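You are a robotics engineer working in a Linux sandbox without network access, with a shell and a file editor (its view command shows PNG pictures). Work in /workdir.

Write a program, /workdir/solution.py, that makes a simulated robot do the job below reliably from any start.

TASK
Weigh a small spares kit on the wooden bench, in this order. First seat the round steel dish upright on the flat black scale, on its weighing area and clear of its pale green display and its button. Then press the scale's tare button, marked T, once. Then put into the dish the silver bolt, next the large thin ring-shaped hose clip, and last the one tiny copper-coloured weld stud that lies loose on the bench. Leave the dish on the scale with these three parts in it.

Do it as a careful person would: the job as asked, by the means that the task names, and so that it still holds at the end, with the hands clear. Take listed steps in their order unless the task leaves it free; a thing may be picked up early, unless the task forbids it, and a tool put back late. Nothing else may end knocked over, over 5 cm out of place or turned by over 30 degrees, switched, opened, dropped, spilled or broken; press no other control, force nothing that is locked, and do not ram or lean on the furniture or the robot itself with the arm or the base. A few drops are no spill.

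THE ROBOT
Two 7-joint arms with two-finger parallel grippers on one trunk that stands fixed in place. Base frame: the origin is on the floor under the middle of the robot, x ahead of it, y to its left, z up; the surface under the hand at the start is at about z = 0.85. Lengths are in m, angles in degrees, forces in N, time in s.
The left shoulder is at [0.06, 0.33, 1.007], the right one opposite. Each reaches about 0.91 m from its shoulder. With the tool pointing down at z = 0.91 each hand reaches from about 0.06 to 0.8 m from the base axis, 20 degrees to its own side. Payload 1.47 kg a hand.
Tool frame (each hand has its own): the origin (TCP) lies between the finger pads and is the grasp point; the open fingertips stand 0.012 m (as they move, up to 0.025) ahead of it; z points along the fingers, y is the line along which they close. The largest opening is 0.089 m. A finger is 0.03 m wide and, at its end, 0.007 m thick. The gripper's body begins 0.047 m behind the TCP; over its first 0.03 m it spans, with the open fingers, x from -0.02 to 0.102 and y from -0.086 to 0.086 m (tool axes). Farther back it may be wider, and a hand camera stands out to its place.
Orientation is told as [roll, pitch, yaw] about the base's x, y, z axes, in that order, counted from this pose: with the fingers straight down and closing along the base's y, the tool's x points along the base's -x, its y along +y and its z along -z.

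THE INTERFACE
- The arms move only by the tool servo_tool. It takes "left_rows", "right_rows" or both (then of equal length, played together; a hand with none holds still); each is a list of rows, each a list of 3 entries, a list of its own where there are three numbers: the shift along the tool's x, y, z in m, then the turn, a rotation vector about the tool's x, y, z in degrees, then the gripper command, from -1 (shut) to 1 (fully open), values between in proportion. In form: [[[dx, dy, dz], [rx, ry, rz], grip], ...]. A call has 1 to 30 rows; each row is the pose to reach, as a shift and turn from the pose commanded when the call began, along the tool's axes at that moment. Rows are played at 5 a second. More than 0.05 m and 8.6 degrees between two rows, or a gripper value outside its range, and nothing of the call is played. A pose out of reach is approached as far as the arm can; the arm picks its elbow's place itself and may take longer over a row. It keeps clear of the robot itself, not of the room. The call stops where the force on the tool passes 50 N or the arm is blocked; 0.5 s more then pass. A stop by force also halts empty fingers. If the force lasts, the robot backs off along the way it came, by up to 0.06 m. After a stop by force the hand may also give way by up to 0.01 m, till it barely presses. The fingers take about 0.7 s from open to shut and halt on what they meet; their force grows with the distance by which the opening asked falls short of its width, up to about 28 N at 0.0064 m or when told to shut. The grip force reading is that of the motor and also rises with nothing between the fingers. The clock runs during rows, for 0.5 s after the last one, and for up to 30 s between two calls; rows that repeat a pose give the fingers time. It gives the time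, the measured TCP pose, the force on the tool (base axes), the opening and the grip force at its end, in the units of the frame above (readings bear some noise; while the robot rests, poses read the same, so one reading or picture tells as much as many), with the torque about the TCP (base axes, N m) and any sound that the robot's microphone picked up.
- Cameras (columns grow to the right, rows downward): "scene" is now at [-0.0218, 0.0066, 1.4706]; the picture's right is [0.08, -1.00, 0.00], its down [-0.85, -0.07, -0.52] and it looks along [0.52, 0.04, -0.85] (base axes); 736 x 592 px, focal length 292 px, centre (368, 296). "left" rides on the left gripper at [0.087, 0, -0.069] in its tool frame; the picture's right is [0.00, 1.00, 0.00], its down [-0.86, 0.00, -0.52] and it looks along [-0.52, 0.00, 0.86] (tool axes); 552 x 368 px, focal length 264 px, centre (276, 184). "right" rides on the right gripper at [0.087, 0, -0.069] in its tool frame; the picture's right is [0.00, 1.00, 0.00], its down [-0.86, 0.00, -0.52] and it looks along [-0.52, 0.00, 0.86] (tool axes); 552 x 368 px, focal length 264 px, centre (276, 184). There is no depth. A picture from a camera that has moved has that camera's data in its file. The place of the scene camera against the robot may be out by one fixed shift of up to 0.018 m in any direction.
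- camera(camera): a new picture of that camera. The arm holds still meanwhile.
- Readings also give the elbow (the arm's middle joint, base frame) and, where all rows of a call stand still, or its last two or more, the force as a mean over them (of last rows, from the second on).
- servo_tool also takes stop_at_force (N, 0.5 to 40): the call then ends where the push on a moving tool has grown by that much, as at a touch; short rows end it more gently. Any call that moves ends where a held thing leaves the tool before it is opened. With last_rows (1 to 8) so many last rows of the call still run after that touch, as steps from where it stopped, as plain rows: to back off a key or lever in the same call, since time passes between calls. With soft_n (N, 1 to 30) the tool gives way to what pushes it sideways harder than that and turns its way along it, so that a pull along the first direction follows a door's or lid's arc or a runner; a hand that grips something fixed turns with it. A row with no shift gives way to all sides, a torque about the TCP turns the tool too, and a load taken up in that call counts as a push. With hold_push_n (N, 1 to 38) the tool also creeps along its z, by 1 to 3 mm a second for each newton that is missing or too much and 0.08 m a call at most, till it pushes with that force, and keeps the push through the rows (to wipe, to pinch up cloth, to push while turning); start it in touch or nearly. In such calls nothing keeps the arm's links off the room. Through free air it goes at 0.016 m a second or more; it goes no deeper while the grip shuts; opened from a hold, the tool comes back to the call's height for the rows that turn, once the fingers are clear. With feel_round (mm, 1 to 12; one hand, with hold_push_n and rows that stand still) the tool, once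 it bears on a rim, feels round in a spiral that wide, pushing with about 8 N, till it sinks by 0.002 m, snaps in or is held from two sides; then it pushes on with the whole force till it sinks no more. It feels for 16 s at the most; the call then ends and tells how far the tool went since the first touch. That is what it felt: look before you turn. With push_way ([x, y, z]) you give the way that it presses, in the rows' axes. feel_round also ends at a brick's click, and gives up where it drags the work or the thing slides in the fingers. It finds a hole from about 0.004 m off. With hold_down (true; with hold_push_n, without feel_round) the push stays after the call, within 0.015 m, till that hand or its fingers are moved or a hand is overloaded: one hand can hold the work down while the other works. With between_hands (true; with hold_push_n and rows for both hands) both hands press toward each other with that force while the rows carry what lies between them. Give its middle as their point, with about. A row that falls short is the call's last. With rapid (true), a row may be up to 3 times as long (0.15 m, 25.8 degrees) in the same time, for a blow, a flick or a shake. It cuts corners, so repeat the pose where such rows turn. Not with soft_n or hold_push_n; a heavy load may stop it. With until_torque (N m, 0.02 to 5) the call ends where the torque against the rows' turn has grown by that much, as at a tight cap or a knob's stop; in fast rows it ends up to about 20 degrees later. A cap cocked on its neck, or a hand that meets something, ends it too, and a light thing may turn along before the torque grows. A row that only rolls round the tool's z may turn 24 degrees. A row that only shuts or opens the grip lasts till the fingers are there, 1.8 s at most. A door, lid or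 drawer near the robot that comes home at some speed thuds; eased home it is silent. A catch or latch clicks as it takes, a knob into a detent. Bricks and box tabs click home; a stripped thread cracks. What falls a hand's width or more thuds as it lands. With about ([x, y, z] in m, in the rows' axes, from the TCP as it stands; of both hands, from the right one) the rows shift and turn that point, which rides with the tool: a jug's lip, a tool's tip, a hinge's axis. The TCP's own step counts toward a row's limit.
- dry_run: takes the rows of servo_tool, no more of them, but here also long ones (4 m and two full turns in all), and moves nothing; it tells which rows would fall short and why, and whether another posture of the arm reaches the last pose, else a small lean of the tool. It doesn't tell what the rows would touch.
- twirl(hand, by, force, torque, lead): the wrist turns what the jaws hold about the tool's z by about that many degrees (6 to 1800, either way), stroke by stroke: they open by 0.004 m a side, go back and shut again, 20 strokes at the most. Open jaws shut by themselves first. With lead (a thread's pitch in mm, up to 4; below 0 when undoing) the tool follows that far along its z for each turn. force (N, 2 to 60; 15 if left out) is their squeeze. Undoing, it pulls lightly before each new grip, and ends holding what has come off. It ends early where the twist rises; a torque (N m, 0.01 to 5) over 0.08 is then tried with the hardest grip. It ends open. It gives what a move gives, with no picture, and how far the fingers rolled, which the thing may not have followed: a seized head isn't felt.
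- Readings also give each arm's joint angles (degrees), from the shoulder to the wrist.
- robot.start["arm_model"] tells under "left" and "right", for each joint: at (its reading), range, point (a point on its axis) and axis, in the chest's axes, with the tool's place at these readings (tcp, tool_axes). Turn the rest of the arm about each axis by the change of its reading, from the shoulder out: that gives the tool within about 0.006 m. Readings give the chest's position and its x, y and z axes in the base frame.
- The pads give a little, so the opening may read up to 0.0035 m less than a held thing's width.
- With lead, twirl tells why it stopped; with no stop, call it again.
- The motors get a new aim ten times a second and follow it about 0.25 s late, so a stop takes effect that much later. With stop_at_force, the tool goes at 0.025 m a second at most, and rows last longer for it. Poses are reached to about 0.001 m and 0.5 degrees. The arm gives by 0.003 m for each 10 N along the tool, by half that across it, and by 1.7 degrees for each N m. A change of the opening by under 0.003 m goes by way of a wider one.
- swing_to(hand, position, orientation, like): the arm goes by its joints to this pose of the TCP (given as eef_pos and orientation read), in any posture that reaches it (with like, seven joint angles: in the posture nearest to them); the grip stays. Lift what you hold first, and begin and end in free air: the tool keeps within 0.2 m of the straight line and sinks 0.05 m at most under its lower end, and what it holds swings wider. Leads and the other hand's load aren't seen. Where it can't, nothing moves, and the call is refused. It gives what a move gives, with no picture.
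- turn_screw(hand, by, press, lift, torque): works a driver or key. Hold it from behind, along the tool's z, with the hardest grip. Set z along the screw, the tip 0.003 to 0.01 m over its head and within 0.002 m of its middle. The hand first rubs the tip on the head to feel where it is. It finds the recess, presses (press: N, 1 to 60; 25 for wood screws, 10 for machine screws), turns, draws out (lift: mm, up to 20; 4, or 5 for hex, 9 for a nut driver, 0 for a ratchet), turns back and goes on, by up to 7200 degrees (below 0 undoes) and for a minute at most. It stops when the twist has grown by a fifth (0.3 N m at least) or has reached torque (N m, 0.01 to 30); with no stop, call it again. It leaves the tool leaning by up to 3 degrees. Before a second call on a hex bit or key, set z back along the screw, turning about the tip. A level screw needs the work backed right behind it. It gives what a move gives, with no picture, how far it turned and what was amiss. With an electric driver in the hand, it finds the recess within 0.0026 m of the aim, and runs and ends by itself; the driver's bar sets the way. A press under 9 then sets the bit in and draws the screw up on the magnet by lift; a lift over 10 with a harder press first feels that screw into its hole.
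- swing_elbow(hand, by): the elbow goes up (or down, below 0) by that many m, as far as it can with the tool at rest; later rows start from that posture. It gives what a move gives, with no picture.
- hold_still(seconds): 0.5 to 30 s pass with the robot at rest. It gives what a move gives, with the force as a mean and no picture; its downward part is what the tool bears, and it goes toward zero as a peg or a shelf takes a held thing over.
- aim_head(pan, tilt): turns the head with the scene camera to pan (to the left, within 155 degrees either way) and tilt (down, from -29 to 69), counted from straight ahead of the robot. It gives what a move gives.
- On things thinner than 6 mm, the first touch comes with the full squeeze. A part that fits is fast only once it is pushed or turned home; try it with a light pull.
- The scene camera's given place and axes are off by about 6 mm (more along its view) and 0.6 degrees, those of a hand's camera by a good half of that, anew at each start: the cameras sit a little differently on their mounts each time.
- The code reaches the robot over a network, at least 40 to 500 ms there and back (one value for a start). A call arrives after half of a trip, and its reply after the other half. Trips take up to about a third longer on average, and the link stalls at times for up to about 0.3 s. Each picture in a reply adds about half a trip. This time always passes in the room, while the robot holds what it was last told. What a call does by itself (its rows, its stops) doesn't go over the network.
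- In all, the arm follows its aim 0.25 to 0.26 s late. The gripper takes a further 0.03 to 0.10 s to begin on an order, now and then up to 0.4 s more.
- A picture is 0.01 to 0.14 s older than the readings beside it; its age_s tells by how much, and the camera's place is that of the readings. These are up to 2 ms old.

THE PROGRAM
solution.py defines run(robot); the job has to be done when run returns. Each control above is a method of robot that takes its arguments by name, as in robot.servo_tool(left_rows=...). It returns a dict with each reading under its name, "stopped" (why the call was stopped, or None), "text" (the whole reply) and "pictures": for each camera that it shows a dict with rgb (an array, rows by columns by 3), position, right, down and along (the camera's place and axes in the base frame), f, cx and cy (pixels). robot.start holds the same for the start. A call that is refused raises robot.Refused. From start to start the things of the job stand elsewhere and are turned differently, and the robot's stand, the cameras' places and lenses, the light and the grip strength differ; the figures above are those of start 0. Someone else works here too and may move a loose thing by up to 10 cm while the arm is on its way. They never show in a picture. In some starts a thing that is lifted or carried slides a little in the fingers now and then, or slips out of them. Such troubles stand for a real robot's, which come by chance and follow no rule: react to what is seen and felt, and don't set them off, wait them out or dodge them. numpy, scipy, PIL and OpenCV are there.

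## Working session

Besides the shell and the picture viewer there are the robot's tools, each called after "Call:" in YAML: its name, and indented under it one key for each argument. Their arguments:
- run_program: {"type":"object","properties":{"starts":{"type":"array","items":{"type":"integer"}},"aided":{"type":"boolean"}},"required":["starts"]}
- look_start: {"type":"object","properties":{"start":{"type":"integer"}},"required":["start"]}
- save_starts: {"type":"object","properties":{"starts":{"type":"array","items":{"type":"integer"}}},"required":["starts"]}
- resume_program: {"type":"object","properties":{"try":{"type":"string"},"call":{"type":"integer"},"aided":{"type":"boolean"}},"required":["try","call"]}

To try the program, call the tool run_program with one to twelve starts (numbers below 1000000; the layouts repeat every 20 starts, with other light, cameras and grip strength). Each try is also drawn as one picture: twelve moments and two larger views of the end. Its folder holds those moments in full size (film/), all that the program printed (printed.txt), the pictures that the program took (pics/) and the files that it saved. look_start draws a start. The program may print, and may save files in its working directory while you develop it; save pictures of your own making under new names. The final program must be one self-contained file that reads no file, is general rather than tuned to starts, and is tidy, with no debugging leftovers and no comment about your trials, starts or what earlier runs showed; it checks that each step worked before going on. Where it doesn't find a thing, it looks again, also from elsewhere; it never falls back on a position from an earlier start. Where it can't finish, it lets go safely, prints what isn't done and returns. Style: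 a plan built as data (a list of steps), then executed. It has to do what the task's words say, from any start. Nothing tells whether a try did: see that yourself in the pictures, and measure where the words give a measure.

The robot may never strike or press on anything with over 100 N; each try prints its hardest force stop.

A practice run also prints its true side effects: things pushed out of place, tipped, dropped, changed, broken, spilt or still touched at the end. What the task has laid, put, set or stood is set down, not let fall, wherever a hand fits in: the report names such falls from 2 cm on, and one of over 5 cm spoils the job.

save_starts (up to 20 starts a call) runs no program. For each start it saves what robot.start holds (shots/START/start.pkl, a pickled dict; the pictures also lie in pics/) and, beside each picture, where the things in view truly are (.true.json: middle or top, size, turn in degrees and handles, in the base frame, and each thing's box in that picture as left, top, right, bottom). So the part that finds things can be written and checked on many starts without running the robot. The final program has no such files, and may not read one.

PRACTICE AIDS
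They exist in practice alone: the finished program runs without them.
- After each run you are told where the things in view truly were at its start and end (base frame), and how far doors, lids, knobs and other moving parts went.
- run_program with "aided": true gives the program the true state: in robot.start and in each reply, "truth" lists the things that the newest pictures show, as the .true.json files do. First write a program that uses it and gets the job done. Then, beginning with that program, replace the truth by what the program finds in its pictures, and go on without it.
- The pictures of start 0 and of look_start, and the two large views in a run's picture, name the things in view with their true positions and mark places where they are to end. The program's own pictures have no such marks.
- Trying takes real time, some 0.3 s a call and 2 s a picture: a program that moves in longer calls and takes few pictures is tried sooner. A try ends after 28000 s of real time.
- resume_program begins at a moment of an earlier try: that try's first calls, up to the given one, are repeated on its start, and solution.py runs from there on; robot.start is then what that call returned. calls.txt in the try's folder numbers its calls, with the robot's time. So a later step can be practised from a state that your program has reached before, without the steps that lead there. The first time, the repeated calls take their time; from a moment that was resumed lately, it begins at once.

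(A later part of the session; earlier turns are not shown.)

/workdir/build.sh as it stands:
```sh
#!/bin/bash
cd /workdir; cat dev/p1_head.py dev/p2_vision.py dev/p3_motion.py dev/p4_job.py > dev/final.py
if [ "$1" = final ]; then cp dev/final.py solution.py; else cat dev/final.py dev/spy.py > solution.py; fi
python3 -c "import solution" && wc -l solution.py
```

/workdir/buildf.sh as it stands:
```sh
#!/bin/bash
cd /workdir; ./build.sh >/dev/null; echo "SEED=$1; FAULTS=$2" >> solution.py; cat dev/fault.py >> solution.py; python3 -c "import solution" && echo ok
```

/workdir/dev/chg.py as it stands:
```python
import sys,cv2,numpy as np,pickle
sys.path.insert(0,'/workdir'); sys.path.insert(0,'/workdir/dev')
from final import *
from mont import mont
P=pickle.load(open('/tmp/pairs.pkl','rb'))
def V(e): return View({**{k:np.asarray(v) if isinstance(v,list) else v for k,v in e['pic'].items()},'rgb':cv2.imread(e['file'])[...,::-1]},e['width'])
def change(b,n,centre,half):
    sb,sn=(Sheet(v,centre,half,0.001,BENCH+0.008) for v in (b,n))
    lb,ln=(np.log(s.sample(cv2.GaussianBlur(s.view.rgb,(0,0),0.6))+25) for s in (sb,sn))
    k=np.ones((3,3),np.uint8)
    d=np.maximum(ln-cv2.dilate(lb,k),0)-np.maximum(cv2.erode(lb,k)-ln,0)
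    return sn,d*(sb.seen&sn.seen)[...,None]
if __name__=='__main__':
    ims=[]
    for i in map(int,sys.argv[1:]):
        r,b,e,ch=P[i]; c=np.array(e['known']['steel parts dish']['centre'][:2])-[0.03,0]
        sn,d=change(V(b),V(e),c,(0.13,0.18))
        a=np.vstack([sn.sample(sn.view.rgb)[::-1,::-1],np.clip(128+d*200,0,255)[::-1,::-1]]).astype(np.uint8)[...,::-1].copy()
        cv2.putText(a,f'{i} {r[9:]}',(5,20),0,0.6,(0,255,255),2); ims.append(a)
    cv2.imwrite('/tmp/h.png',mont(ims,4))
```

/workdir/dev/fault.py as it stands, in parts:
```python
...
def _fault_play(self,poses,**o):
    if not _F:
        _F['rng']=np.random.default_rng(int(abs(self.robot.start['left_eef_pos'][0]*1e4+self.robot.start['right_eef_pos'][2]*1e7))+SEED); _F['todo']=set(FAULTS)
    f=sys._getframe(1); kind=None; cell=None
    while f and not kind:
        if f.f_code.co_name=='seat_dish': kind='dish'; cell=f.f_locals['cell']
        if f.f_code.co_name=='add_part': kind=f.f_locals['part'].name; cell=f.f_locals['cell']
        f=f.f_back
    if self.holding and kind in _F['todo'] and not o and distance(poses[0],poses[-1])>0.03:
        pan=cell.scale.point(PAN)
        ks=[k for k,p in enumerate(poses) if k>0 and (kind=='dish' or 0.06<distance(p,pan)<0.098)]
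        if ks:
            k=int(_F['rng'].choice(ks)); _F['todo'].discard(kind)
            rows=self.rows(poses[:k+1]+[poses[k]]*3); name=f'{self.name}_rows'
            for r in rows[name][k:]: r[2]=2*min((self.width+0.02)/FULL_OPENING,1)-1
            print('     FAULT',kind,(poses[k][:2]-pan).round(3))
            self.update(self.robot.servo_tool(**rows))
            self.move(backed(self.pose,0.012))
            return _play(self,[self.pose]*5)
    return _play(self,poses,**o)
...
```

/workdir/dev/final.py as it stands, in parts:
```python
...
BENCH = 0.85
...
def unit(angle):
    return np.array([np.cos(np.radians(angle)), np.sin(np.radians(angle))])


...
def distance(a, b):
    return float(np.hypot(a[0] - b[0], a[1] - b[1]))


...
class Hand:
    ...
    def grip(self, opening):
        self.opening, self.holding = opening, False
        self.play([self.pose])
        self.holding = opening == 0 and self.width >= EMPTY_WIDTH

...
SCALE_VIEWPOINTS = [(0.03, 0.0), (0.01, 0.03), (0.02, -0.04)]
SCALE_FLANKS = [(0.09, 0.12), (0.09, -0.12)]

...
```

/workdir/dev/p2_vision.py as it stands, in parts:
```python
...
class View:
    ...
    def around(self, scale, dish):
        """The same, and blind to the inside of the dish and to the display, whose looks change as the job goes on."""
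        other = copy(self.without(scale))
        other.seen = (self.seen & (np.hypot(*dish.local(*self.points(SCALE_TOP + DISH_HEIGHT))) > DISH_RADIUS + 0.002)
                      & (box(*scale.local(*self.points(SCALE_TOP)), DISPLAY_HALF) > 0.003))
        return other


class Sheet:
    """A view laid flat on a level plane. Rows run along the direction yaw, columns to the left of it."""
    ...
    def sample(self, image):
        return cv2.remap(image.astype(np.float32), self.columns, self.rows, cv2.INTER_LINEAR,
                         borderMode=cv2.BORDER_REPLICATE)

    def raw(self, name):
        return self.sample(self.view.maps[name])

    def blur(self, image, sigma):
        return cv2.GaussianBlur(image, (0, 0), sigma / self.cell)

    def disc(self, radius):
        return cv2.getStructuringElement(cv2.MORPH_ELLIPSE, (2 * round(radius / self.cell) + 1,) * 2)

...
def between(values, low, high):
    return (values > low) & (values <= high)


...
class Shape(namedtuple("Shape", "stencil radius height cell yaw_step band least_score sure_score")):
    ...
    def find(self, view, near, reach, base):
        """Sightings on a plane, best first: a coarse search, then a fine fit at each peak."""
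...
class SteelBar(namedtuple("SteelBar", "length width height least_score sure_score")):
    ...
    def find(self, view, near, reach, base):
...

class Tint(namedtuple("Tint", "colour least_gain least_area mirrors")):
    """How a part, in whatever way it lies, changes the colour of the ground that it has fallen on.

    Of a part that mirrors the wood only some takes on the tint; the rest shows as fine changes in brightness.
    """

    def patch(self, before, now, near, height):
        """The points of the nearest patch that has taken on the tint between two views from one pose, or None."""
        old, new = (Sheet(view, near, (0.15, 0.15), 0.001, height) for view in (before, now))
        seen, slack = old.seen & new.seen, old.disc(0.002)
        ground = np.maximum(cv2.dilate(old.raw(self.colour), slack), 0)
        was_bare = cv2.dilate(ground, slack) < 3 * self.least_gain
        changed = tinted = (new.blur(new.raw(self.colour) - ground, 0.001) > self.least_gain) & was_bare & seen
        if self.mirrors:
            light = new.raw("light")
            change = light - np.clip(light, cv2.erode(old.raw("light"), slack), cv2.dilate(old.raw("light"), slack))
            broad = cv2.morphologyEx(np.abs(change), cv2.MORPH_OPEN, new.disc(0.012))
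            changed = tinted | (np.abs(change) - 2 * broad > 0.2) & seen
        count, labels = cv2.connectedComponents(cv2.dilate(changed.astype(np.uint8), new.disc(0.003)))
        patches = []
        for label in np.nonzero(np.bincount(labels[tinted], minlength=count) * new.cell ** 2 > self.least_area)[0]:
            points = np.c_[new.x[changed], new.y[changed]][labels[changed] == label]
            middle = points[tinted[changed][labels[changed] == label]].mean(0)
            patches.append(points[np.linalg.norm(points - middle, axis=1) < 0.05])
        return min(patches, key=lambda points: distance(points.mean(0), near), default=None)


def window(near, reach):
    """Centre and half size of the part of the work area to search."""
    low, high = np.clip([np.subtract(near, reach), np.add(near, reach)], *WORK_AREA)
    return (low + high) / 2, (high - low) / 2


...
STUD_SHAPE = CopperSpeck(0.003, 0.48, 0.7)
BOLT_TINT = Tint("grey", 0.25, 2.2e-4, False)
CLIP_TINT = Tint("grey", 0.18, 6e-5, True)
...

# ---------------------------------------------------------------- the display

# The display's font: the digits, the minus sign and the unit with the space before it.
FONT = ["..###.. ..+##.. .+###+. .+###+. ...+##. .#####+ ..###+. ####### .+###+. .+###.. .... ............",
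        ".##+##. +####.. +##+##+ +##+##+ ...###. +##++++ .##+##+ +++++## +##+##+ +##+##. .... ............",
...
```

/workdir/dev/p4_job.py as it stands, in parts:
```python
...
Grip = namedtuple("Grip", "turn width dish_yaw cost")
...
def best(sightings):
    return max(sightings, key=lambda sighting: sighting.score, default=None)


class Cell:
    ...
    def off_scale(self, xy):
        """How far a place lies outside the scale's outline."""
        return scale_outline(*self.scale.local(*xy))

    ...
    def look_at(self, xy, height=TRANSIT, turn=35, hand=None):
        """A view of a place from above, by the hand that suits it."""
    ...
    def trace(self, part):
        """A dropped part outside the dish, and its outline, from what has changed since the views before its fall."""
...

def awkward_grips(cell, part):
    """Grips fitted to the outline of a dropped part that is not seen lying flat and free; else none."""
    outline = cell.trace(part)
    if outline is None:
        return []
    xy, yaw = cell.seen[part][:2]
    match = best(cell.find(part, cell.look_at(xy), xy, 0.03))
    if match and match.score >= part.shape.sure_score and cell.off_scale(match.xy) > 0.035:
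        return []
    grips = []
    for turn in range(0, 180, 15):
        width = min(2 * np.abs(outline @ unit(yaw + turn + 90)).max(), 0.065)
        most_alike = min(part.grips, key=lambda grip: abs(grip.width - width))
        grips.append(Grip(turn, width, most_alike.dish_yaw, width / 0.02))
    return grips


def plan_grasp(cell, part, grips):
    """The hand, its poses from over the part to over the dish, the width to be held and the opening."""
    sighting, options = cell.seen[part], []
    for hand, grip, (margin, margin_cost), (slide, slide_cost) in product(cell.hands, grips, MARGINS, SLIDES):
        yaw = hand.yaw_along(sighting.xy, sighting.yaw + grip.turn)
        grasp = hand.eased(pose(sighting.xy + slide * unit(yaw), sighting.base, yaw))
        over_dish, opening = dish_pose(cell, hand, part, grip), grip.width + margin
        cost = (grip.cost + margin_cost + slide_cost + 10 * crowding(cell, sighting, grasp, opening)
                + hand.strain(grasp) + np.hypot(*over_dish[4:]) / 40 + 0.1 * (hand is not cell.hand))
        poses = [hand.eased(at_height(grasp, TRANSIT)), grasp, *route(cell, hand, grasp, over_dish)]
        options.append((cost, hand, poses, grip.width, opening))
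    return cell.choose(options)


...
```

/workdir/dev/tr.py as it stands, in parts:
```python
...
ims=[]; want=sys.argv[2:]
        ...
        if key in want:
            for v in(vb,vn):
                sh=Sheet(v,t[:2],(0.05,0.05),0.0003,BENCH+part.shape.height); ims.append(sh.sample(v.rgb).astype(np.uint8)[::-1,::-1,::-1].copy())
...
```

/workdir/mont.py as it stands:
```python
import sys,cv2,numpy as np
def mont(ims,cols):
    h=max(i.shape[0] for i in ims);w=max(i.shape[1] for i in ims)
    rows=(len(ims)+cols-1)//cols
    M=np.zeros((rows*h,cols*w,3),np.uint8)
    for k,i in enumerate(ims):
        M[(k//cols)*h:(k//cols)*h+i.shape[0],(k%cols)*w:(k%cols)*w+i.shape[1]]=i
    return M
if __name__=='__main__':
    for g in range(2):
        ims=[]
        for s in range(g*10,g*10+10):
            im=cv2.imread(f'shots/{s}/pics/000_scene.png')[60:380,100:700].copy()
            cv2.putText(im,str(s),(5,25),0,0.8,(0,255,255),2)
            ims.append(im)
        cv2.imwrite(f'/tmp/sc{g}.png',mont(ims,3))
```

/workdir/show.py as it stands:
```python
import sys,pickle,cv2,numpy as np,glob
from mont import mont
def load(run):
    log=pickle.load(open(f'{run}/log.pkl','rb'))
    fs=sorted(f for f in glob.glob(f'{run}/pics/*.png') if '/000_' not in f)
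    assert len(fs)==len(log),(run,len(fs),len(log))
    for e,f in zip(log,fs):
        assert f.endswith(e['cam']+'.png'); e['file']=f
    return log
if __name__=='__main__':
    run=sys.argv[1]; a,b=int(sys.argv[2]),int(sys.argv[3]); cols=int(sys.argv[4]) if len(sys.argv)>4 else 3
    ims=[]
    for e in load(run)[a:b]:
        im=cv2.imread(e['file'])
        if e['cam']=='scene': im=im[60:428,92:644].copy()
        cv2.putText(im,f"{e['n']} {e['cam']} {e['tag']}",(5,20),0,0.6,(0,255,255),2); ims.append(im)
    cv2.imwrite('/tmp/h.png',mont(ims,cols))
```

View /tmp/h.png

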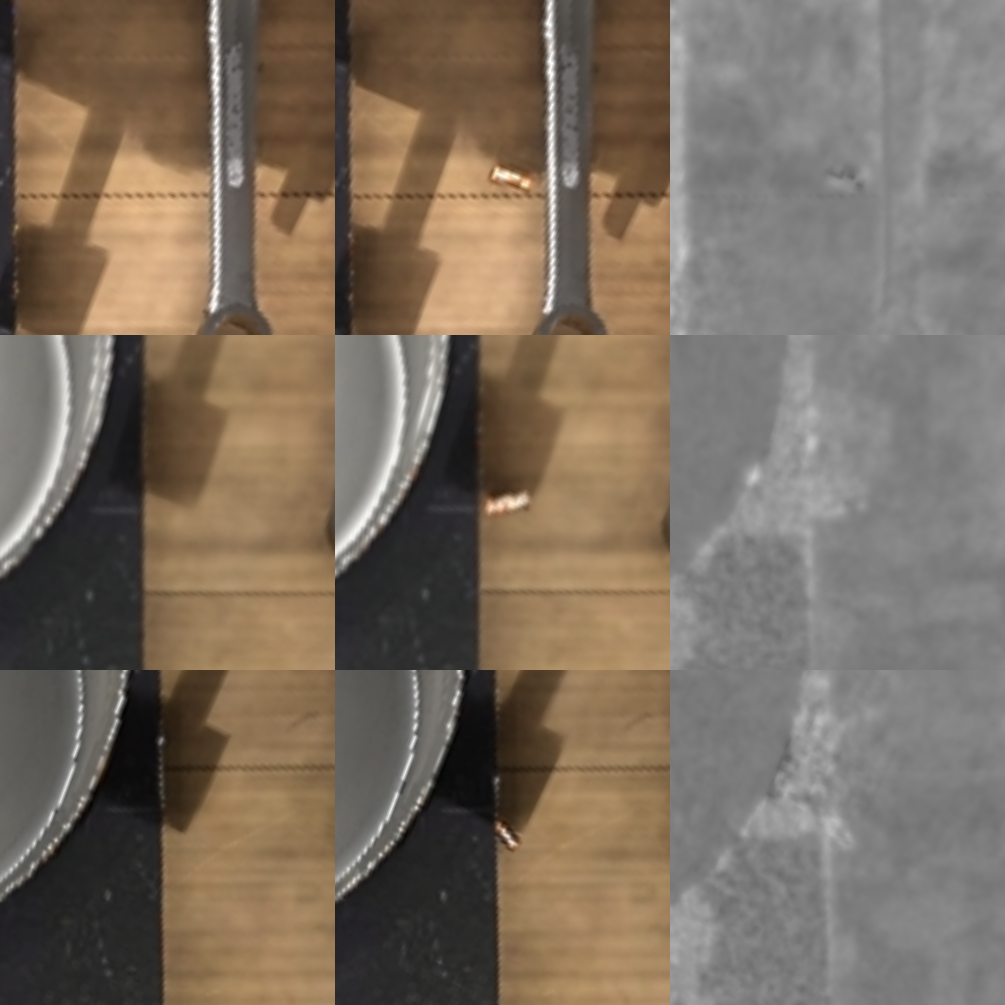

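```bash
cd /workdir && python3 - <<'E'
p='dev/p2_vision.py'; s=open(p).read()
a=s.index('class Tint('); b=s.index('def window(near')
s=s[:a]+'''class Tint(namedtuple("Tint", "colour gain glint areas mirrors")):
    """How a part, in whatever way it lies, changes the bare ground that it has fallen on.

    It adds to one colour map and may add glints. Of a part that mirrors the wood only some shows that way; the rest
    shows as fine changes in brightness. The areas are the least and the most that it tints.
    """

    def patch(self, before, now, near, height):
        """The points of the nearest patch that has taken on the tint between two views from one pose, or None."""
        old, new = (Sheet(view, near, (0.15, 0.15), 0.001, height) for view in (before, now))
        slack, old_light, light = old.disc(0.002), old.raw("light"), new.raw("light")
        change = np.abs(light - np.clip(light, cv2.erode(old_light, slack), cv2.dilate(old_light, slack)))
        fine = np.maximum(change - 2 * cv2.morphologyEx(change, cv2.MORPH_OPEN, new.disc(0.012)), 0) * new.seen
        gain = new.raw(self.colour) - np.maximum(cv2.dilate(old.raw(self.colour), slack), 0)
        taken = cv2.dilate(np.maximum(old.raw("grey") / 0.75, old.raw("red") / 0.25), old.disc(0.003)) > 1
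        tinted = (new.blur(gain + self.glint * fine, 0.001) > self.gain) & old.seen & new.seen & ~taken
        changed = tinted | (fine > 0.2) if self.mirrors else tinted
        count, labels = cv2.connectedComponents(cv2.dilate(changed.astype(np.uint8), new.disc(0.003)))
        points, patches = np.dstack([new.x, new.y]), []
        for label in np.nonzero(between(np.bincount(labels[tinted], minlength=count) * new.cell ** 2, *self.areas))[0]:
            middle = points[tinted & (labels == label)].mean(0)
            patches.append(points[changed & (labels == label) & (np.linalg.norm(points - middle, axis=2) < 0.05)])
        return min(patches, key=lambda patch: distance(patch.mean(0), near), default=None)


'''+s[b:]
a=s.index('BOLT_TINT ='); b=s.index('\n\n\n# ---------------------------------------------------------------- the display')
s=s[:a]+'''BOLT_TINT = Tint("grey", 0.25, 0.0, (2.2e-4, 1.5e-3), False)
CLIP_TINT = Tint("grey", 0.18, 0.0, (6e-5, 1.5e-3), True)
STUD_TINT = Tint("red", 0.07, 0.3, (1.5e-5, 1.8e-4), False)'''+s[b:]
open(p,'w').write(s)
E
./build.sh >/dev/null; python3 dev/tr.py 019,020
```

```text
..............019_start16:74 bolt [-0.099  0.16 ] 0.859 err None None
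019_start16:76 bolt [-0.099  0.16 ] 0.859 err None None
......019_start19:88 bolt [0.071 0.037] 0.91 err None None
019_start19:92 bolt [0.071 0.037] 0.91 err None None
019_start19:94 bolt [0.071 0.037] 0.91 err None None
..................020_start12:160 hose clip [0.24  0.138] 0.86 err 12 2040
020_start12:174 hose clip [0.255 0.155] 0.859 err None None
....................020_start17:271 weld stud [ 0.083 -0.061] 0.871 err 167 118
020_start20:80 bolt [0.08 0.05] 0.904 err None None
020_start20:84 bolt [0.08 0.05] 0.904 err 78 229
020_start20:86 bolt [0.08 0.05] 0.904 err None None
.......020_start3:208 weld stud [ 0.087 -0.094] 0.853 err None None
....020_start5:186 weld stud [ 0.078 -0.088] 0.853 err 131 19
020_start5:200 weld stud [ 0.079 -0.086] 0.853 err 84 57
020_start5:212 weld stud [ 0.08  -0.087] 0.853 err 83 44
.020_start5:238 weld stud [ 0.078 -0.087] 0.853 err 130 21
020_start5:250 weld stud [ 0.08  -0.087] 0.853 err 131 27
.......020_start9:175 weld stud [0.049 0.064] 0.871 err None None
020_start9:177 weld stud [0.049 0.064] 0.871 err None None
```

```bash
cd /workdir && python3 - <<'E'
s=open('dev/tr.py').read()
a=s.index("            for v in(vb,vn):"); b=s.index("if ims:")
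s=s[:a]+'''            cc=t[:2] if p is None else p.mean(0)
            for v in(vb,vn):
                sh=Sheet(v,cc,(0.06,0.06),0.0004,BENCH+part.shape.height); ims.append(sh.sample(v.rgb).astype(np.uint8)[::-1,::-1,::-1].copy())
            a=ims[-1].copy()
            if p is not None:
                for q in p: cv2.circle(a,(int(150-(q[1]-cc[1])/0.0004),int(150-(q[0]-cc[0])/0.0004)),1,(0,255,0),-1)
            else: a=np.dstack([np.clip(200*Sheet(vb.around(sc,dish),cc,(0.06,0.06),0.0004,BENCH+0.003).raw('grey'),0,255).astype(np.uint8)[::-1,::-1]]*3)
            ims.append(a)
'''+s[b:]
open('dev/tr.py','w').write(s)
E
python3 dev/tr.py 020 020_start17:271 020_start20:84 020_start9:175 >/dev/null
```

```text
(no output)
```

View /tmp/h.png

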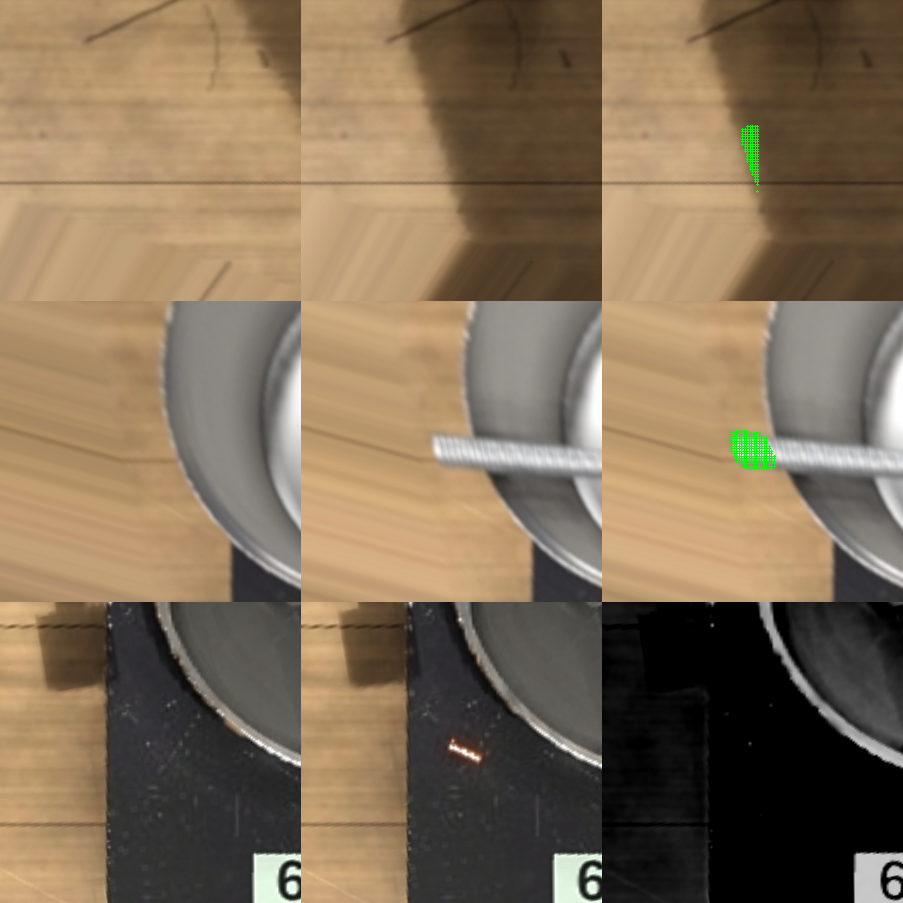

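```bash
cd /workdir && python3 - <<'E'
p='dev/p2_vision.py'; s=open(p).read()
def rep(a,b):
    global s
    assert s.count(a)==1,a
    s=s.replace(a,b)
rep("Sheet(view, near, (0.15, 0.15), 0.001, height)","Sheet(view, near, (0.16, 0.16), 0.001, height)")
rep('''        taken = cv2.dilate(np.maximum(old.raw("grey") / 0.75, old.raw("red") / 0.25), old.disc(0.003)) > 1
        tinted = (new.blur(gain + self.glint * fine, 0.001) > self.gain) & old.seen & new.seen & ~taken
''','''        was_bare = cv2.dilate(np.maximum(old.raw("grey") / 0.75, old.raw("red") / 0.25), old.disc(0.003)) < 1
        in_sight = old.seen & new.seen & (np.hypot(new.x - near[0], new.y - near[1]) < 0.145)
        tinted = (new.blur(gain + self.glint * fine, 0.001) > self.gain) & was_bare & in_sight
''')
rep("(1.5e-5, 1.8e-4)","(2e-5, 3e-4)")
open(p,'w').write(s)
p='dev/p4_job.py'; s=open(p).read()
rep("SCALE_FLANKS = [(0.09, 0.12), (0.09, -0.12)]","SCALE_FLANKS = [(0.09, 0.15), (0.09, -0.15)]")
open(p,'w').write(s)
E
./build.sh >/dev/null; python3 dev/tr.py 019,020; awk 'length>120' dev/final.py; python3 -m pyflakes dev/final.py 2>&1 | head
```

```text
..............019_start16:74 bolt [-0.099  0.16 ] 0.859 err None None
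019_start16:76 bolt [-0.099  0.16 ] 0.859 err None None
......019_start19:88 bolt [0.071 0.037] 0.91 err None None
019_start19:92 bolt [0.071 0.037] 0.91 err None None
019_start19:94 bolt [0.071 0.037] 0.91 err None None
..................020_start12:160 hose clip [0.24  0.138] 0.86 err 12 2040
020_start12:174 hose clip [0.255 0.155] 0.859 err None None
......020_start14:168 weld stud [ 0.08  -0.087] 0.853 err None None
.............020_start17:271 weld stud [ 0.083 -0.061] 0.871 err None None
020_start20:80 bolt [0.08 0.05] 0.904 err None None
020_start20:84 bolt [0.08 0.05] 0.904 err 78 229
020_start20:86 bolt [0.08 0.05] 0.904 err None None
.......020_start3:208 weld stud [ 0.087 -0.094] 0.853 err None None
...020_start5:162 weld stud [ 0.08  -0.088] 0.853 err None None
020_start5:186 weld stud [ 0.078 -0.088] 0.853 err None None
020_start5:200 weld stud [ 0.079 -0.086] 0.853 err 84 57
020_start5:212 weld stud [ 0.08  -0.087] 0.853 err 83 44
.020_start5:238 weld stud [ 0.078 -0.087] 0.853 err None None
020_start5:250 weld stud [ 0.08  -0.087] 0.853 err None None
.........
python3.13: No module named pyflakes
```

```bash
cd /workdir && python3 - <<'E'
p='dev/p2_vision.py'; s=open(p).read()
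def rep(a,b):
    global s
    assert s.count(a)==1,a
    s=s.replace(a,b)
rep("(2e-5, 3e-4)","(1.4e-5, 3e-4)")
open(p,'w').write(s)
p='dev/p4_job.py'; s=open(p).read()
a=s.index('def awkward_grips'); b=s.index('def plan_grasp')
s=s[:a]+'''def awkward_grips(cell, part):
    """Grips fitted to the outline of a dropped part; none if it is seen lying flat and free, or leaves no trace."""
    near = cell.seen[part].xy
    match = best(cell.find(part, cell.look_at(near), near, 0.14))
    if match and match.score >= part.shape.sure_score and cell.off_scale(match.xy) > 0.035:
        cell.seen[part] = match
        return []
    outline = cell.trace(part)
    if outline is None:
        return []
    grips = []
    for turn in range(0, 180, 15):
        width = min(2 * np.abs(outline @ unit(cell.seen[part].yaw + turn + 90)).max(), 0.065)
        most_alike = min(part.grips, key=lambda grip: abs(grip.width - width))
        grips.append(Grip(turn, width, most_alike.dish_yaw, width / 0.02))
    return grips


'''+s[b:]
open(p,'w').write(s)
E
sed -i 's/0.06<distance(p,pan)<0.098/(0.06<distance(p,pan)<0.098 or _F["rng"].random()<0.25)/' dev/fault.py
./buildf.sh 3 "['dish','bolt','hose clip','weld stud']"
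```

```text
ok
```

Call:
run_program:
  starts: [40,41,44,45,46,49,52,55,57,58]
  aided: true

```text
start 40: the program ran to its end; ended at 884 s after 434 calls; force stops 0; side effects: stud was dropped, not set down; hose clip was let fall 4 cm into its place; weld stud was let fall 7 cm into its place; picture: runs/021_start40/film.png
truly, at the start (base frame, m): steel parts dish middle [0.507, 0.18, 0.871], turned -90.0 degrees; parts scale pan top [0.545, -0.04, 0.868], turned -90.0 degrees; parts scale tare button middle [0.441, -0.095, 0.869], slid to -0.0 (shut 0.0, open 0.002); bolt middle [0.356, 0.231, 0.859], turned 45.0 degrees; parts dish top [0.507, 0.18, 0.864], turned -90.0 degrees; hose clip middle [0.358, -0.177, 0.856], turned 170.0 degrees; weld stud middle [0.425, -0.189, 0.853], turned -128.0 degrees; parts scale middle [0.527, -0.04, 0.859], turned -90.0 degrees; sample jug middle [0.557, 0.36, 0.922], turned -70.0 degrees; cross screwdriver middle [0.597, -0.24, 0.865], turned 2.0 degrees; spanner middle [0.597, -0.19, 0.854], turned 0.0 degrees; nut middle [0.667, 0.13, 0.854], turned -80.0 degrees; washer middle [0.697, 0.18, 0.851], turned -90.0 degrees
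truly, at the end (base frame, m): steel parts dish middle [0.546, -0.041, 0.889], turned -87.0 degrees; parts scale pan top [0.545, -0.04, 0.868], turned -90.0 degrees; parts scale tare button middle [0.441, -0.095, 0.869], slid to -0.0 (shut 0.0, open 0.002); bolt middle [0.518, -0.042, 0.891], turned 89.0 degrees; parts dish top [0.546, -0.041, 0.882], turned -87.0 degrees; hose clip middle [0.558, -0.063, 0.888], turned -118.0 degrees; weld stud middle [0.543, -0.222, 0.853], turned -124.0 degrees; sample jug middle [0.557, 0.36, 0.922], turned -70.0 degrees; marker pen middle [0.585, -0.54, 0.859], turned -87.0 degrees; cross screwdriver middle [0.599, -0.25, 0.865], turned 2.0 degrees; spare feed rail middle [0.727, -0.42, 0.861], turned -90.0 degrees; spanner middle [0.597, -0.19, 0.854], turned 0.0 degrees
truly, parts that move: parts scale tare button slides from 0 (shut) to 2 (open) mm: -0 at the start, -0 to -0 on the way, -0 at the end; degreaser spray trigger turns from 0 (shut) to 20 (open) degrees: -0 at the start, -0 to -0 on the way, -0 at the end
 the dish on the scale:it slipped out of the fingers | the bolt into the dish:it slipped out of the fingers | ose clip into the dish:it slipped out of the fingers | eld stud into the dish:it slipped out of the fingers | eld stud into the dish:a finger came down on something | eld stud into the dish:a finger came down on something | eld stud into the dish:a finger came down on something | eld stud into the dish:a finger came down on something | eld stud into the dish:a finger came down on something | eld stud into the dish:the weld stud is not where it was seen | eld stud into the dish:the hand met something on its way down | eld stud into the dish:the hand met something on its way down | eld stud into the dish:a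 finger came down on something | eld stud into the dish:a finger came down on something | eld stud into the dish:the weld stud is not where it was seen | id not do it. Not done:put the weld stud into the dish; leave the dish on ['put the hose clip into the dish; the scale reads 60 g'] 133

start 41: the program ran to its end; ended at 478 s after 215 calls; force stops 0; side effects: none; picture: runs/021_start41/film.png
truly, at the start (base frame, m): steel parts dish middle [0.563, 0.13, 0.871], turned -90.0 degrees; parts scale pan top [0.601, -0.09, 0.868], turned -90.0 degrees; parts scale tare button middle [0.497, -0.145, 0.869], slid to -0.0 (shut 0.0, open 0.002); bolt middle [0.321, 0.088, 0.858], turned -177.0 degrees; parts dish top [0.563, 0.13, 0.864], turned -90.0 degrees; hose clip middle [0.434, 0.007, 0.856], turned 170.0 degrees; weld stud middle [0.541, -0.332, 0.853], turned 111.0 degrees; parts scale middle [0.583, -0.09, 0.859], turned -90.0 degrees; cross screwdriver middle [0.653, -0.29, 0.865], turned 2.0 degrees; spanner middle [0.653, -0.24, 0.854], turned 0.0 degrees; sample jug middle [0.613, 0.31, 0.922], turned -70.0 degrees
truly, at the end (base frame, m): steel parts dish middle [0.602, -0.093, 0.889], turned -86.0 degrees; parts scale pan top [0.601, -0.09, 0.868], turned -90.0 degrees; parts scale tare button middle [0.497, -0.145, 0.869], slid to -0.0 (shut 0.0, open 0.002); bolt middle [0.577, -0.095, 0.889], turned 85.0 degrees; parts dish top [0.602, -0.093, 0.882], turned -86.0 degrees; hose clip middle [0.615, -0.083, 0.906], turned 159.0 degrees; sample jug middle [0.613, 0.31, 0.922], turned -70.0 degrees; marker pen middle [0.585, -0.59, 0.859], turned -87.0 degrees; cross screwdriver middle [0.653, -0.29, 0.865],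 turned 2.0 degrees; spanner middle [0.653, -0.24, 0.854], turned 0.0 degrees
truly, parts that move: parts scale tare button slides from 0 (shut) to 2 (open) mm: -0 at the start, -0 to -0 on the way, -0 at the end; degreaser spray trigger turns from 0 (shut) to 20 (open) degrees: -0 at the start, -0 to -0 on the way, -0 at the end
 the dish on the scale:the arm fell short of a pose | the bolt into the dish:it slipped out of the fingers | ose clip into the dish:it slipped out of the fingers | ose clip into the dish:it slipped out of the fingers | eld stud into the dish:it slipped out of the fingers ['leave the dish on the scale; the scale reads 62 g'] 47

start 44: the program ran to its end; ended at 401 s after 210 calls; force stops 0; side effects: none; picture: runs/021_start44/film.png
truly, at the start (base frame, m): steel parts dish middle [0.579, 0.13, 0.871], turned -90.0 degrees; parts scale pan top [0.617, -0.09, 0.868], turned -90.0 degrees; parts scale tare button middle [0.513, -0.145, 0.869], slid to -0.0 (shut 0.0, open 0.002); bolt middle [0.452, 0.18, 0.859], turned 11.0 degrees; parts dish top [0.579, 0.13, 0.864], turned -90.0 degrees; hose clip middle [0.348, 0.004, 0.856], turned 57.0 degrees; weld stud middle [0.464, -0.057, 0.853], turned 62.0 degrees; parts scale middle [0.599, -0.09, 0.859], turned -90.0 degrees; sample jug middle [0.629, 0.31, 0.922], turned -70.0 degrees; spanner middle [0.669, -0.24, 0.854], turned 0.0 degrees; cross screwdriver middle [0.669, -0.29, 0.865], turned 2.0 degrees
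truly, at the end (base frame, m): steel parts dish middle [0.616, -0.092, 0.889], turned -80.0 degrees; parts scale pan top [0.617, -0.09, 0.868], turned -90.0 degrees; parts scale tare button middle [0.513, -0.145, 0.869], slid to -0.0 (shut 0.0, open 0.002); bolt middle [0.589, -0.091, 0.89], turned -88.0 degrees; parts dish top [0.616, -0.092, 0.882], turned -80.0 degrees; hose clip middle [0.641, -0.085, 0.888], turned 62.0 degrees; sample jug middle [0.629, 0.31, 0.922], turned -70.0 degrees; marker pen middle [0.585, -0.59, 0.859], turned -87.0 degrees; cross screwdriver middle [0.669, -0.29, 0.865], turned 2.0 degrees; spanner middle [0.669, -0.24, 0.854], turned 0.0 degrees
truly, parts that move: parts scale tare button slides from 0 (shut) to 2 (open) mm: -0 at the start, -0 to -0 on the way, -0 at the end
 the dish on the scale:it slipped out of the fingers | the bolt into the dish:it slipped out of the fingers | ose clip into the dish:it slipped out of the fingers | eld stud into the dish:it slipped out of the fingers ['leave the dish on the scale; the scale reads 62 g'] 45

start 45: the program ran to its end; ended at 453 s after 224 calls; force stops 0; side effects: none; picture: runs/021_start45/film.png
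truly, at the start (base frame, m): steel parts dish middle [0.521, 0.051, 0.871], turned -102.0 degrees; parts scale pan top [0.601, -0.14, 0.868], turned -90.0 degrees; parts scale tare button middle [0.497, -0.195, 0.869], slid to -0.0 (shut 0.0, open 0.002); bolt middle [0.411, -0.133, 0.859], turned -4.0 degrees; parts dish top [0.521, 0.051, 0.864], turned -102.0 degrees; hose clip middle [0.393, -0.228, 0.856], turned -75.0 degrees; weld stud middle [0.45, -0.217, 0.853], turned -147.0 degrees; cross screwdriver middle [0.653, -0.34, 0.865], turned 2.0 degrees; spanner middle [0.653, -0.29, 0.854], turned 0.0 degrees; marker pen middle [0.635, -0.64, 0.859], turned -87.0 degrees; parts scale middle [0.583, -0.14, 0.859], turned -90.0 degrees; spare feed rail middle [0.783, -0.52, 0.861], turned -90.0 degrees; sample jug middle [0.613, 0.26, 0.922], turned -70.0 degrees
truly, at the end (base frame, m): steel parts dish middle [0.6, -0.14, 0.889], turned -101.0 degrees; parts scale pan top [0.601, -0.14, 0.868], turned -90.0 degrees; parts scale tare button middle [0.496, -0.194, 0.869], slid to -0.0 (shut 0.0, open 0.002); bolt middle [0.572, -0.147, 0.887], turned 91.0 degrees; parts dish top [0.6, -0.14, 0.882], turned -101.0 degrees; hose clip middle [0.609, -0.127, 0.888], turned -113.0 degrees; sample jug middle [0.613, 0.26, 0.922], turned -70.0 degrees; cross screwdriver middle [0.653, -0.34, 0.865], turned 2.0 degrees; marker pen middle [0.635, -0.64, 0.859], turned -87.0 degrees; spanner middle [0.653, -0.29, 0.854], turned 0.0 degrees; parts scale middle [0.583, -0.14, 0.859], turned -90.0 degrees
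truly, parts that move: parts scale tare button slides from 0 (shut) to 2 (open) mm: -0 at the start, -0 to -0 on the way, -0 at the end; degreaser spray trigger turns from 0 (shut) to 20 (open) degrees: -0 at the start, -0 to -0 on the way, -0 at the end
 the dish on the scale:it slipped out of the fingers | the bolt into the dish:it slipped out of the fingers | the bolt into the dish:a finger came down on something | the bolt into the dish:it slipped out of the fingers | ose clip into the dish:it slipped out of the fingers | eld stud into the dish:it slipped out of the fingers ['leave the dish on the scale; the scale reads 62 g'] 52

start 46: the program ran to its end; ended at 379 s after 199 calls; force stops 0; side effects: none; picture: runs/021_start46/film.png
truly, at the start (base frame, m): steel parts dish middle [0.539, 0.24, 0.871], turned -11.0 degrees; parts scale pan top [0.718, -0.092, 0.868], turned -90.0 degrees; parts scale tare button middle [0.614, -0.147, 0.869], slid to -0.0 (shut 0.0, open 0.002); bolt middle [0.494, -0.085, 0.859], turned -21.0 degrees; parts dish top [0.539, 0.24, 0.864], turned -11.0 degrees; hose clip middle [0.584, 0.045, 0.856], turned 85.0 degrees; weld stud middle [0.579, -0.336, 0.853], turned 15.0 degrees; parts scale middle [0.7, -0.092, 0.859], turned -90.0 degrees; cross screwdriver middle [0.77, -0.292, 0.865], turned 2.0 degrees; spanner middle [0.77, -0.242, 0.854], turned 0.0 degrees
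truly, at the end (base frame, m): steel parts dish middle [0.716, -0.093, 0.889], turned -3.0 degrees; parts scale pan top [0.718, -0.092, 0.868], turned -90.0 degrees; parts scale tare button middle [0.614, -0.147, 0.869], slid to -0.0 (shut 0.0, open 0.002); bolt middle [0.687, -0.093, 0.888], turned -94.0 degrees; parts dish top [0.716, -0.093, 0.882], turned -3.0 degrees; hose clip middle [0.727, -0.083, 0.888], turned -65.0 degrees; weld stud middle [0.579, -0.336, 0.853], turned 15.0 degrees; parts scale middle [0.7, -0.092, 0.859], turned -90.0 degrees; nut middle [0.84, 0.078, 0.854], turned -80.0 degrees; spanner middle [0.77, -0.242, 0.854], turned 0.0 degrees; cross screwdriver middle [0.77, -0.292, 0.865], turned 2.0 degrees; washer middle [0.87, 0.128, 0.851], turned -90.0 degrees; marker pen middle [0.635, -0.64, 0.859], turned -87.0 degrees; sample jug middle [0.73, 0.308, 0.922], turned -70.0 degrees; stud scoop middle [0.985, -0.182, 0.871], turned -90.0 degrees; tub lid middle [1.06, 0.028, 0.948], turned -73.0 degrees
truly, parts that move: parts scale tare button slides from 0 (shut) to 2 (open) mm: -0 at the start, -0 to -0 on the way, -0 at the end; degreaser spray trigger turns from 0 (shut) to 20 (open) degrees: -0 at the start, -0 to -0 on the way, -0 at the end
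 the dish on the scale:it slipped out of the fingers | the bolt into the dish:it slipped out of the fingers | ose clip into the dish:it slipped out of the fingers | e to be seen. Not done:put the hose clip into the dish; put the weld stud ['put the bolt into the dish; the scale reads 42 g'] 50

start 49: the program ran to its end; ended at 402 s after 188 calls; force stops 0; side effects: bolt was let fall 4 cm into its place; hose clip was let fall 4 cm into its place; picture: runs/021_start49/film.png
truly, at the start (base frame, m): steel parts dish middle [0.621, 0.15, 0.871], turned 4.0 degrees; parts scale pan top [0.623, -0.04, 0.868], turned -90.0 degrees; parts scale tare button middle [0.519, -0.095, 0.869], slid to -0.0 (shut 0.0, open 0.002); bolt middle [0.368, 0.103, 0.859], turned 39.0 degrees; parts dish top [0.621, 0.15, 0.864], turned 4.0 degrees; hose clip middle [0.477, -0.213, 0.856], turned -166.0 degrees; weld stud middle [0.455, 0.081, 0.853], turned 178.0 degrees; sample jug middle [0.635, 0.36, 0.922], turned -70.0 degrees; parts scale middle [0.605, -0.04, 0.859], turned -90.0 degrees; nut middle [0.745, 0.13, 0.854], turned -80.0 degrees; cross screwdriver middle [0.675, -0.24, 0.865], turned 2.0 degrees; spanner middle [0.675, -0.19, 0.854], turned 0.0 degrees; washer middle [0.775, 0.18, 0.851], turned -90.0 degrees
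truly, at the end (base frame, m): steel parts dish middle [0.622, -0.041, 0.889], turned 15.0 degrees; parts scale pan top [0.623, -0.04, 0.868], turned -90.0 degrees; parts scale tare button middle [0.519, -0.095, 0.869], slid to -0.0 (shut 0.0, open 0.002); bolt middle [0.584, -0.018, 0.888], turned -134.0 degrees; parts dish top [0.622, -0.041, 0.882], turned 15.0 degrees; hose clip middle [0.62, -0.073, 0.888], turned -81.0 degrees; weld stud middle [0.631, -0.07, 0.885], turned 121.0 degrees; sample jug middle [0.635, 0.36, 0.922], turned -70.0 degrees; marker pen middle [0.585, -0.54, 0.859], turned -87.0 degrees; cross screwdriver middle [0.675, -0.24, 0.865], turned 2.0 degrees; spanner middle [0.675, -0.19, 0.854], turned 0.0 degrees
truly, parts that move: parts scale tare button slides from 0 (shut) to 2 (open) mm: -0 at the start, -0 to -0 on the way, -0 at the end
 the dish on the scale:it slipped out of the fingers | the bolt into the dish:it slipped out of the fingers | ose clip into the dish:it slipped out of the fingers | eld stud into the dish:it slipped out of the fingers ['leave the dish on the scale; the scale reads 62 g'] 42

start 52: the program ran to its end; ended at 435 s after 212 calls; force stops 0; side effects: none; picture: runs/021_start52/film.png
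truly, at the start (base frame, m): steel parts dish middle [0.635, 0.197, 0.871], turned -89.0 degrees; parts scale pan top [0.668, 0.018, 0.868], turned -90.0 degrees; parts scale tare button middle [0.564, -0.037, 0.869], slid to -0.0 (shut 0.0, open 0.002); bolt middle [0.33, 0.181, 0.859], turned -107.0 degrees; parts dish top [0.635, 0.197, 0.864], turned -89.0 degrees; hose clip middle [0.39, -0.043, 0.856], turned 112.0 degrees; weld stud middle [0.394, 0.124, 0.853], turned -142.0 degrees; sample jug middle [0.68, 0.418, 0.922], turned -70.0 degrees; parts scale middle [0.65, 0.018, 0.859], turned -90.0 degrees
truly, at the end (base frame, m): steel parts dish middle [0.668, 0.014, 0.889], turned -90.0 degrees; parts scale pan top [0.667, 0.017, 0.868], turned -89.0 degrees; parts scale tare button middle [0.564, -0.04, 0.869], slid to -0.0 (shut 0.0, open 0.002); bolt middle [0.654, 0.054, 0.89], turned -151.0 degrees; parts dish top [0.668, 0.014, 0.882], turned -90.0 degrees; hose clip middle [0.676, 0.023, 0.888], turned -71.0 degrees; weld stud middle [0.668, -0.026, 0.885], turned -123.0 degrees; marker pen middle [0.585, -0.54, 0.859], turned -87.0 degrees; sample jug middle [0.68, 0.418, 0.922], turned -70.0 degrees
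truly, parts that move: parts scale tare button slides from 0 (shut) to 2 (open) mm: -0 at the start, -0 to -0 on the way, -0 at the end; degreaser spray trigger turns from 0 (shut) to 20 (open) degrees: -0 at the start, -0 to -0 on the way, -0 at the end
 the dish on the scale:it slipped out of the fingers | the bolt into the dish:it slipped out of the fingers | ose clip into the dish:it slipped out of the fingers | ose clip into the dish:it slipped out of the fingers | eld stud into the dish:it slipped out of the fingers ['leave the dish on the scale; the scale reads 62 g'] 47

start 55: the program ran to its end; ended at 625 s after 314 calls; force stops 0; side effects: none; picture: runs/021_start55/film.png
truly, at the start (base frame, m): steel parts dish middle [0.632, 0.057, 0.871], turned -166.0 degrees; parts scale pan top [0.668, -0.137, 0.868], turned -90.0 degrees; parts scale tare button middle [0.564, -0.192, 0.869], slid to -0.0 (shut 0.0, open 0.002); bolt middle [0.329, 0.168, 0.859], turned 166.0 degrees; parts dish top [0.632, 0.057, 0.864], turned -166.0 degrees; hose clip middle [0.352, -0.147, 0.856], turned 151.0 degrees; weld stud middle [0.388, -0.359, 0.853], turned -44.0 degrees; sample jug middle [0.68, 0.263, 0.922], turned -70.0 degrees; parts scale middle [0.65, -0.137, 0.859], turned -90.0 degrees; cross screwdriver middle [0.72, -0.337, 0.865], turned 2.0 degrees
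truly, at the end (base frame, m): steel parts dish middle [0.668, -0.136, 0.889], turned -162.0 degrees; parts scale pan top [0.668, -0.137, 0.868], turned -90.0 degrees; parts scale tare button middle [0.564, -0.192, 0.869], slid to -0.0 (shut 0.0, open 0.002); bolt middle [0.643, -0.135, 0.89], turned 93.0 degrees; parts dish top [0.668, -0.136, 0.882], turned -162.0 degrees; hose clip middle [0.686, -0.128, 0.901], turned -21.0 degrees; marker pen middle [0.585, -0.59, 0.859], turned -87.0 degrees; sample jug middle [0.68, 0.263, 0.922], turned -70.0 degrees; cross screwdriver middle [0.72, -0.337, 0.865], turned 2.0 degrees
truly, parts that move: parts scale tare button slides from 0 (shut) to 2 (open) mm: -0 at the start, -0 to -0 on the way, -0 at the end; degreaser spray trigger turns from 0 (shut) to 20 (open) degrees: -0 at the start, -0 to -0 on the way, -0 at the end
 the dish on the scale:it slipped out of the fingers | the bolt into the dish:it slipped out of the fingers | ose clip into the dish:it slipped out of the fingers | eld stud into the dish:it slipped out of the fingers | eld stud into the dish:the fingers did not close on the weld stud | eld stud into the dish:it slipped out of the fingers ['leave the dish on the scale; the scale reads 62 g'] 85

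start 57: the program ran to its end; ended at 554 s after 280 calls; force stops 0; side effects: none; picture: runs/021_start57/film.png
truly, at the start (base frame, m): steel parts dish middle [0.498, 0.161, 0.871], turned 171.0 degrees; parts scale pan top [0.601, -0.04, 0.868], turned -90.0 degrees; parts scale tare button middle [0.497, -0.095, 0.869], slid to -0.0 (shut 0.0, open 0.002); bolt middle [0.344, 0.163, 0.859], turned 54.0 degrees; parts dish top [0.498, 0.161, 0.864], turned 171.0 degrees; hose clip middle [0.384, -0.201, 0.856], turned 149.0 degrees; weld stud middle [0.352, -0.12, 0.853], turned 147.0 degrees; sample jug middle [0.613, 0.36, 0.922], turned -70.0 degrees; parts scale middle [0.583, -0.04, 0.859], turned -90.0 degrees; nut middle [0.723, 0.13, 0.854], turned -80.0 degrees; washer middle [0.753, 0.18, 0.851], turned -90.0 degrees; cross screwdriver middle [0.653, -0.24, 0.865], turned 2.0 degrees; spanner middle [0.653, -0.19, 0.854], turned 0.0 degrees
truly, at the end (base frame, m): steel parts dish middle [0.605, -0.028, 0.889], turned -175.0 degrees; parts scale pan top [0.6, -0.039, 0.868], turned -91.0 degrees; bolt middle [0.577, -0.003, 0.888], turned 90.0 degrees; parts dish top [0.605, -0.028, 0.882], turned -175.0 degrees; hose clip middle [0.613, -0.026, 0.886], turned -129.0 degrees; sample jug middle [0.613, 0.36, 0.922], turned -70.0 degrees; marker pen middle [0.585, -0.54, 0.859], turned -87.0 degrees; cross screwdriver middle [0.653, -0.24, 0.865], turned 2.0 degrees; spanner middle [0.653, -0.19, 0.854], turned 0.0 degrees; spare feed rail middle [0.783, -0.42, 0.861], turned -90.0 degrees
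truly, parts that move: parts scale tare button slides from 0 (shut) to 2 (open) mm: -0 at the start, -0 to -0 on the way, -0 at the end; degreaser spray trigger turns from 0 (shut) to 20 (open) degrees: -0 at the start, -0 to -0 on the way, -0 at the end
 the dish on the scale:it slipped out of the fingers | the bolt into the dish:it slipped out of the fingers | ose clip into the dish:the hose clip is not where it was seen | ose clip into the dish:it slipped out of the fingers | ose clip into the dish:it slipped out of the fingers | ose clip into the dish:the fingers did not close on the hose clip | ose clip into the dish:the fingers did not close on the hose clip | ose clip into the dish:the fingers did not close on the hose clip | eld stud into the dish:it slipped out of the fingers ['leave the dish on the scale; the scale reads 62 g'] 63

start 58: the program ran to its end; ended at 411 s after 223 calls; force stops 0; side effects: none; picture: runs/021_start58/film.png
truly, at the start (base frame, m): steel parts dish middle [0.369, 0.171, 0.871], turned -107.0 degrees; parts scale pan top [0.602, -0.09, 0.868], turned -90.0 degrees; parts scale tare button middle [0.498, -0.145, 0.869], slid to -0.0 (shut 0.0, open 0.002); bolt middle [0.387, 0.027, 0.859], turned 169.0 degrees; parts dish top [0.369, 0.171, 0.864], turned -107.0 degrees; hose clip middle [0.43, -0.076, 0.856], turned -1.0 degrees; weld stud middle [0.447, -0.158, 0.853], turned -136.0 degrees; sample jug middle [0.614, 0.31, 0.922], turned -70.0 degrees; parts scale middle [0.584, -0.09, 0.859], turned -90.0 degrees; cross screwdriver middle [0.654, -0.29, 0.865], turned 2.0 degrees; spanner middle [0.654, -0.24, 0.854], turned 0.0 degrees
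truly, at the end (base frame, m): steel parts dish middle [0.602, -0.091, 0.889], turned -101.0 degrees; parts scale pan top [0.602, -0.09, 0.868], turned -90.0 degrees; parts scale tare button middle [0.498, -0.145, 0.869], slid to -0.0 (shut 0.0, open 0.002); bolt middle [0.574, -0.088, 0.891], turned 89.0 degrees; parts dish top [0.602, -0.091, 0.882], turned -101.0 degrees; hose clip middle [0.614, -0.08, 0.888], turned -111.0 degrees; weld stud middle [0.61, -0.13, 0.885], turned -61.0 degrees; sample jug middle [0.614, 0.31, 0.922], turned -70.0 degrees; marker pen middle [0.585, -0.59, 0.859], turned -87.0 degrees; cross screwdriver middle [0.654, -0.29, 0.865], turned 2.0 degrees; spanner middle [0.654, -0.24, 0.854], turned 0.0 degrees
truly, parts that move: parts scale tare button slides from 0 (shut) to 2 (open) mm: -0 at the start, -0 to -0 on the way, -0 at the end; degreaser spray trigger turns from 0 (shut) to 20 (open) degrees: -0 at the start, -0 to -0 on the way, -0 at the end
 the dish on the scale:it slipped out of the fingers | the bolt into the dish:it slipped out of the fingers | the bolt into the dish:it slipped out of the fingers | the bolt into the dish:it slipped out of the fingers | ose clip into the dish:it slipped out of the fingers | eld stud into the dish:it slipped out of the fingers ['leave the dish on the scale; the scale reads 62 g'] 54
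```

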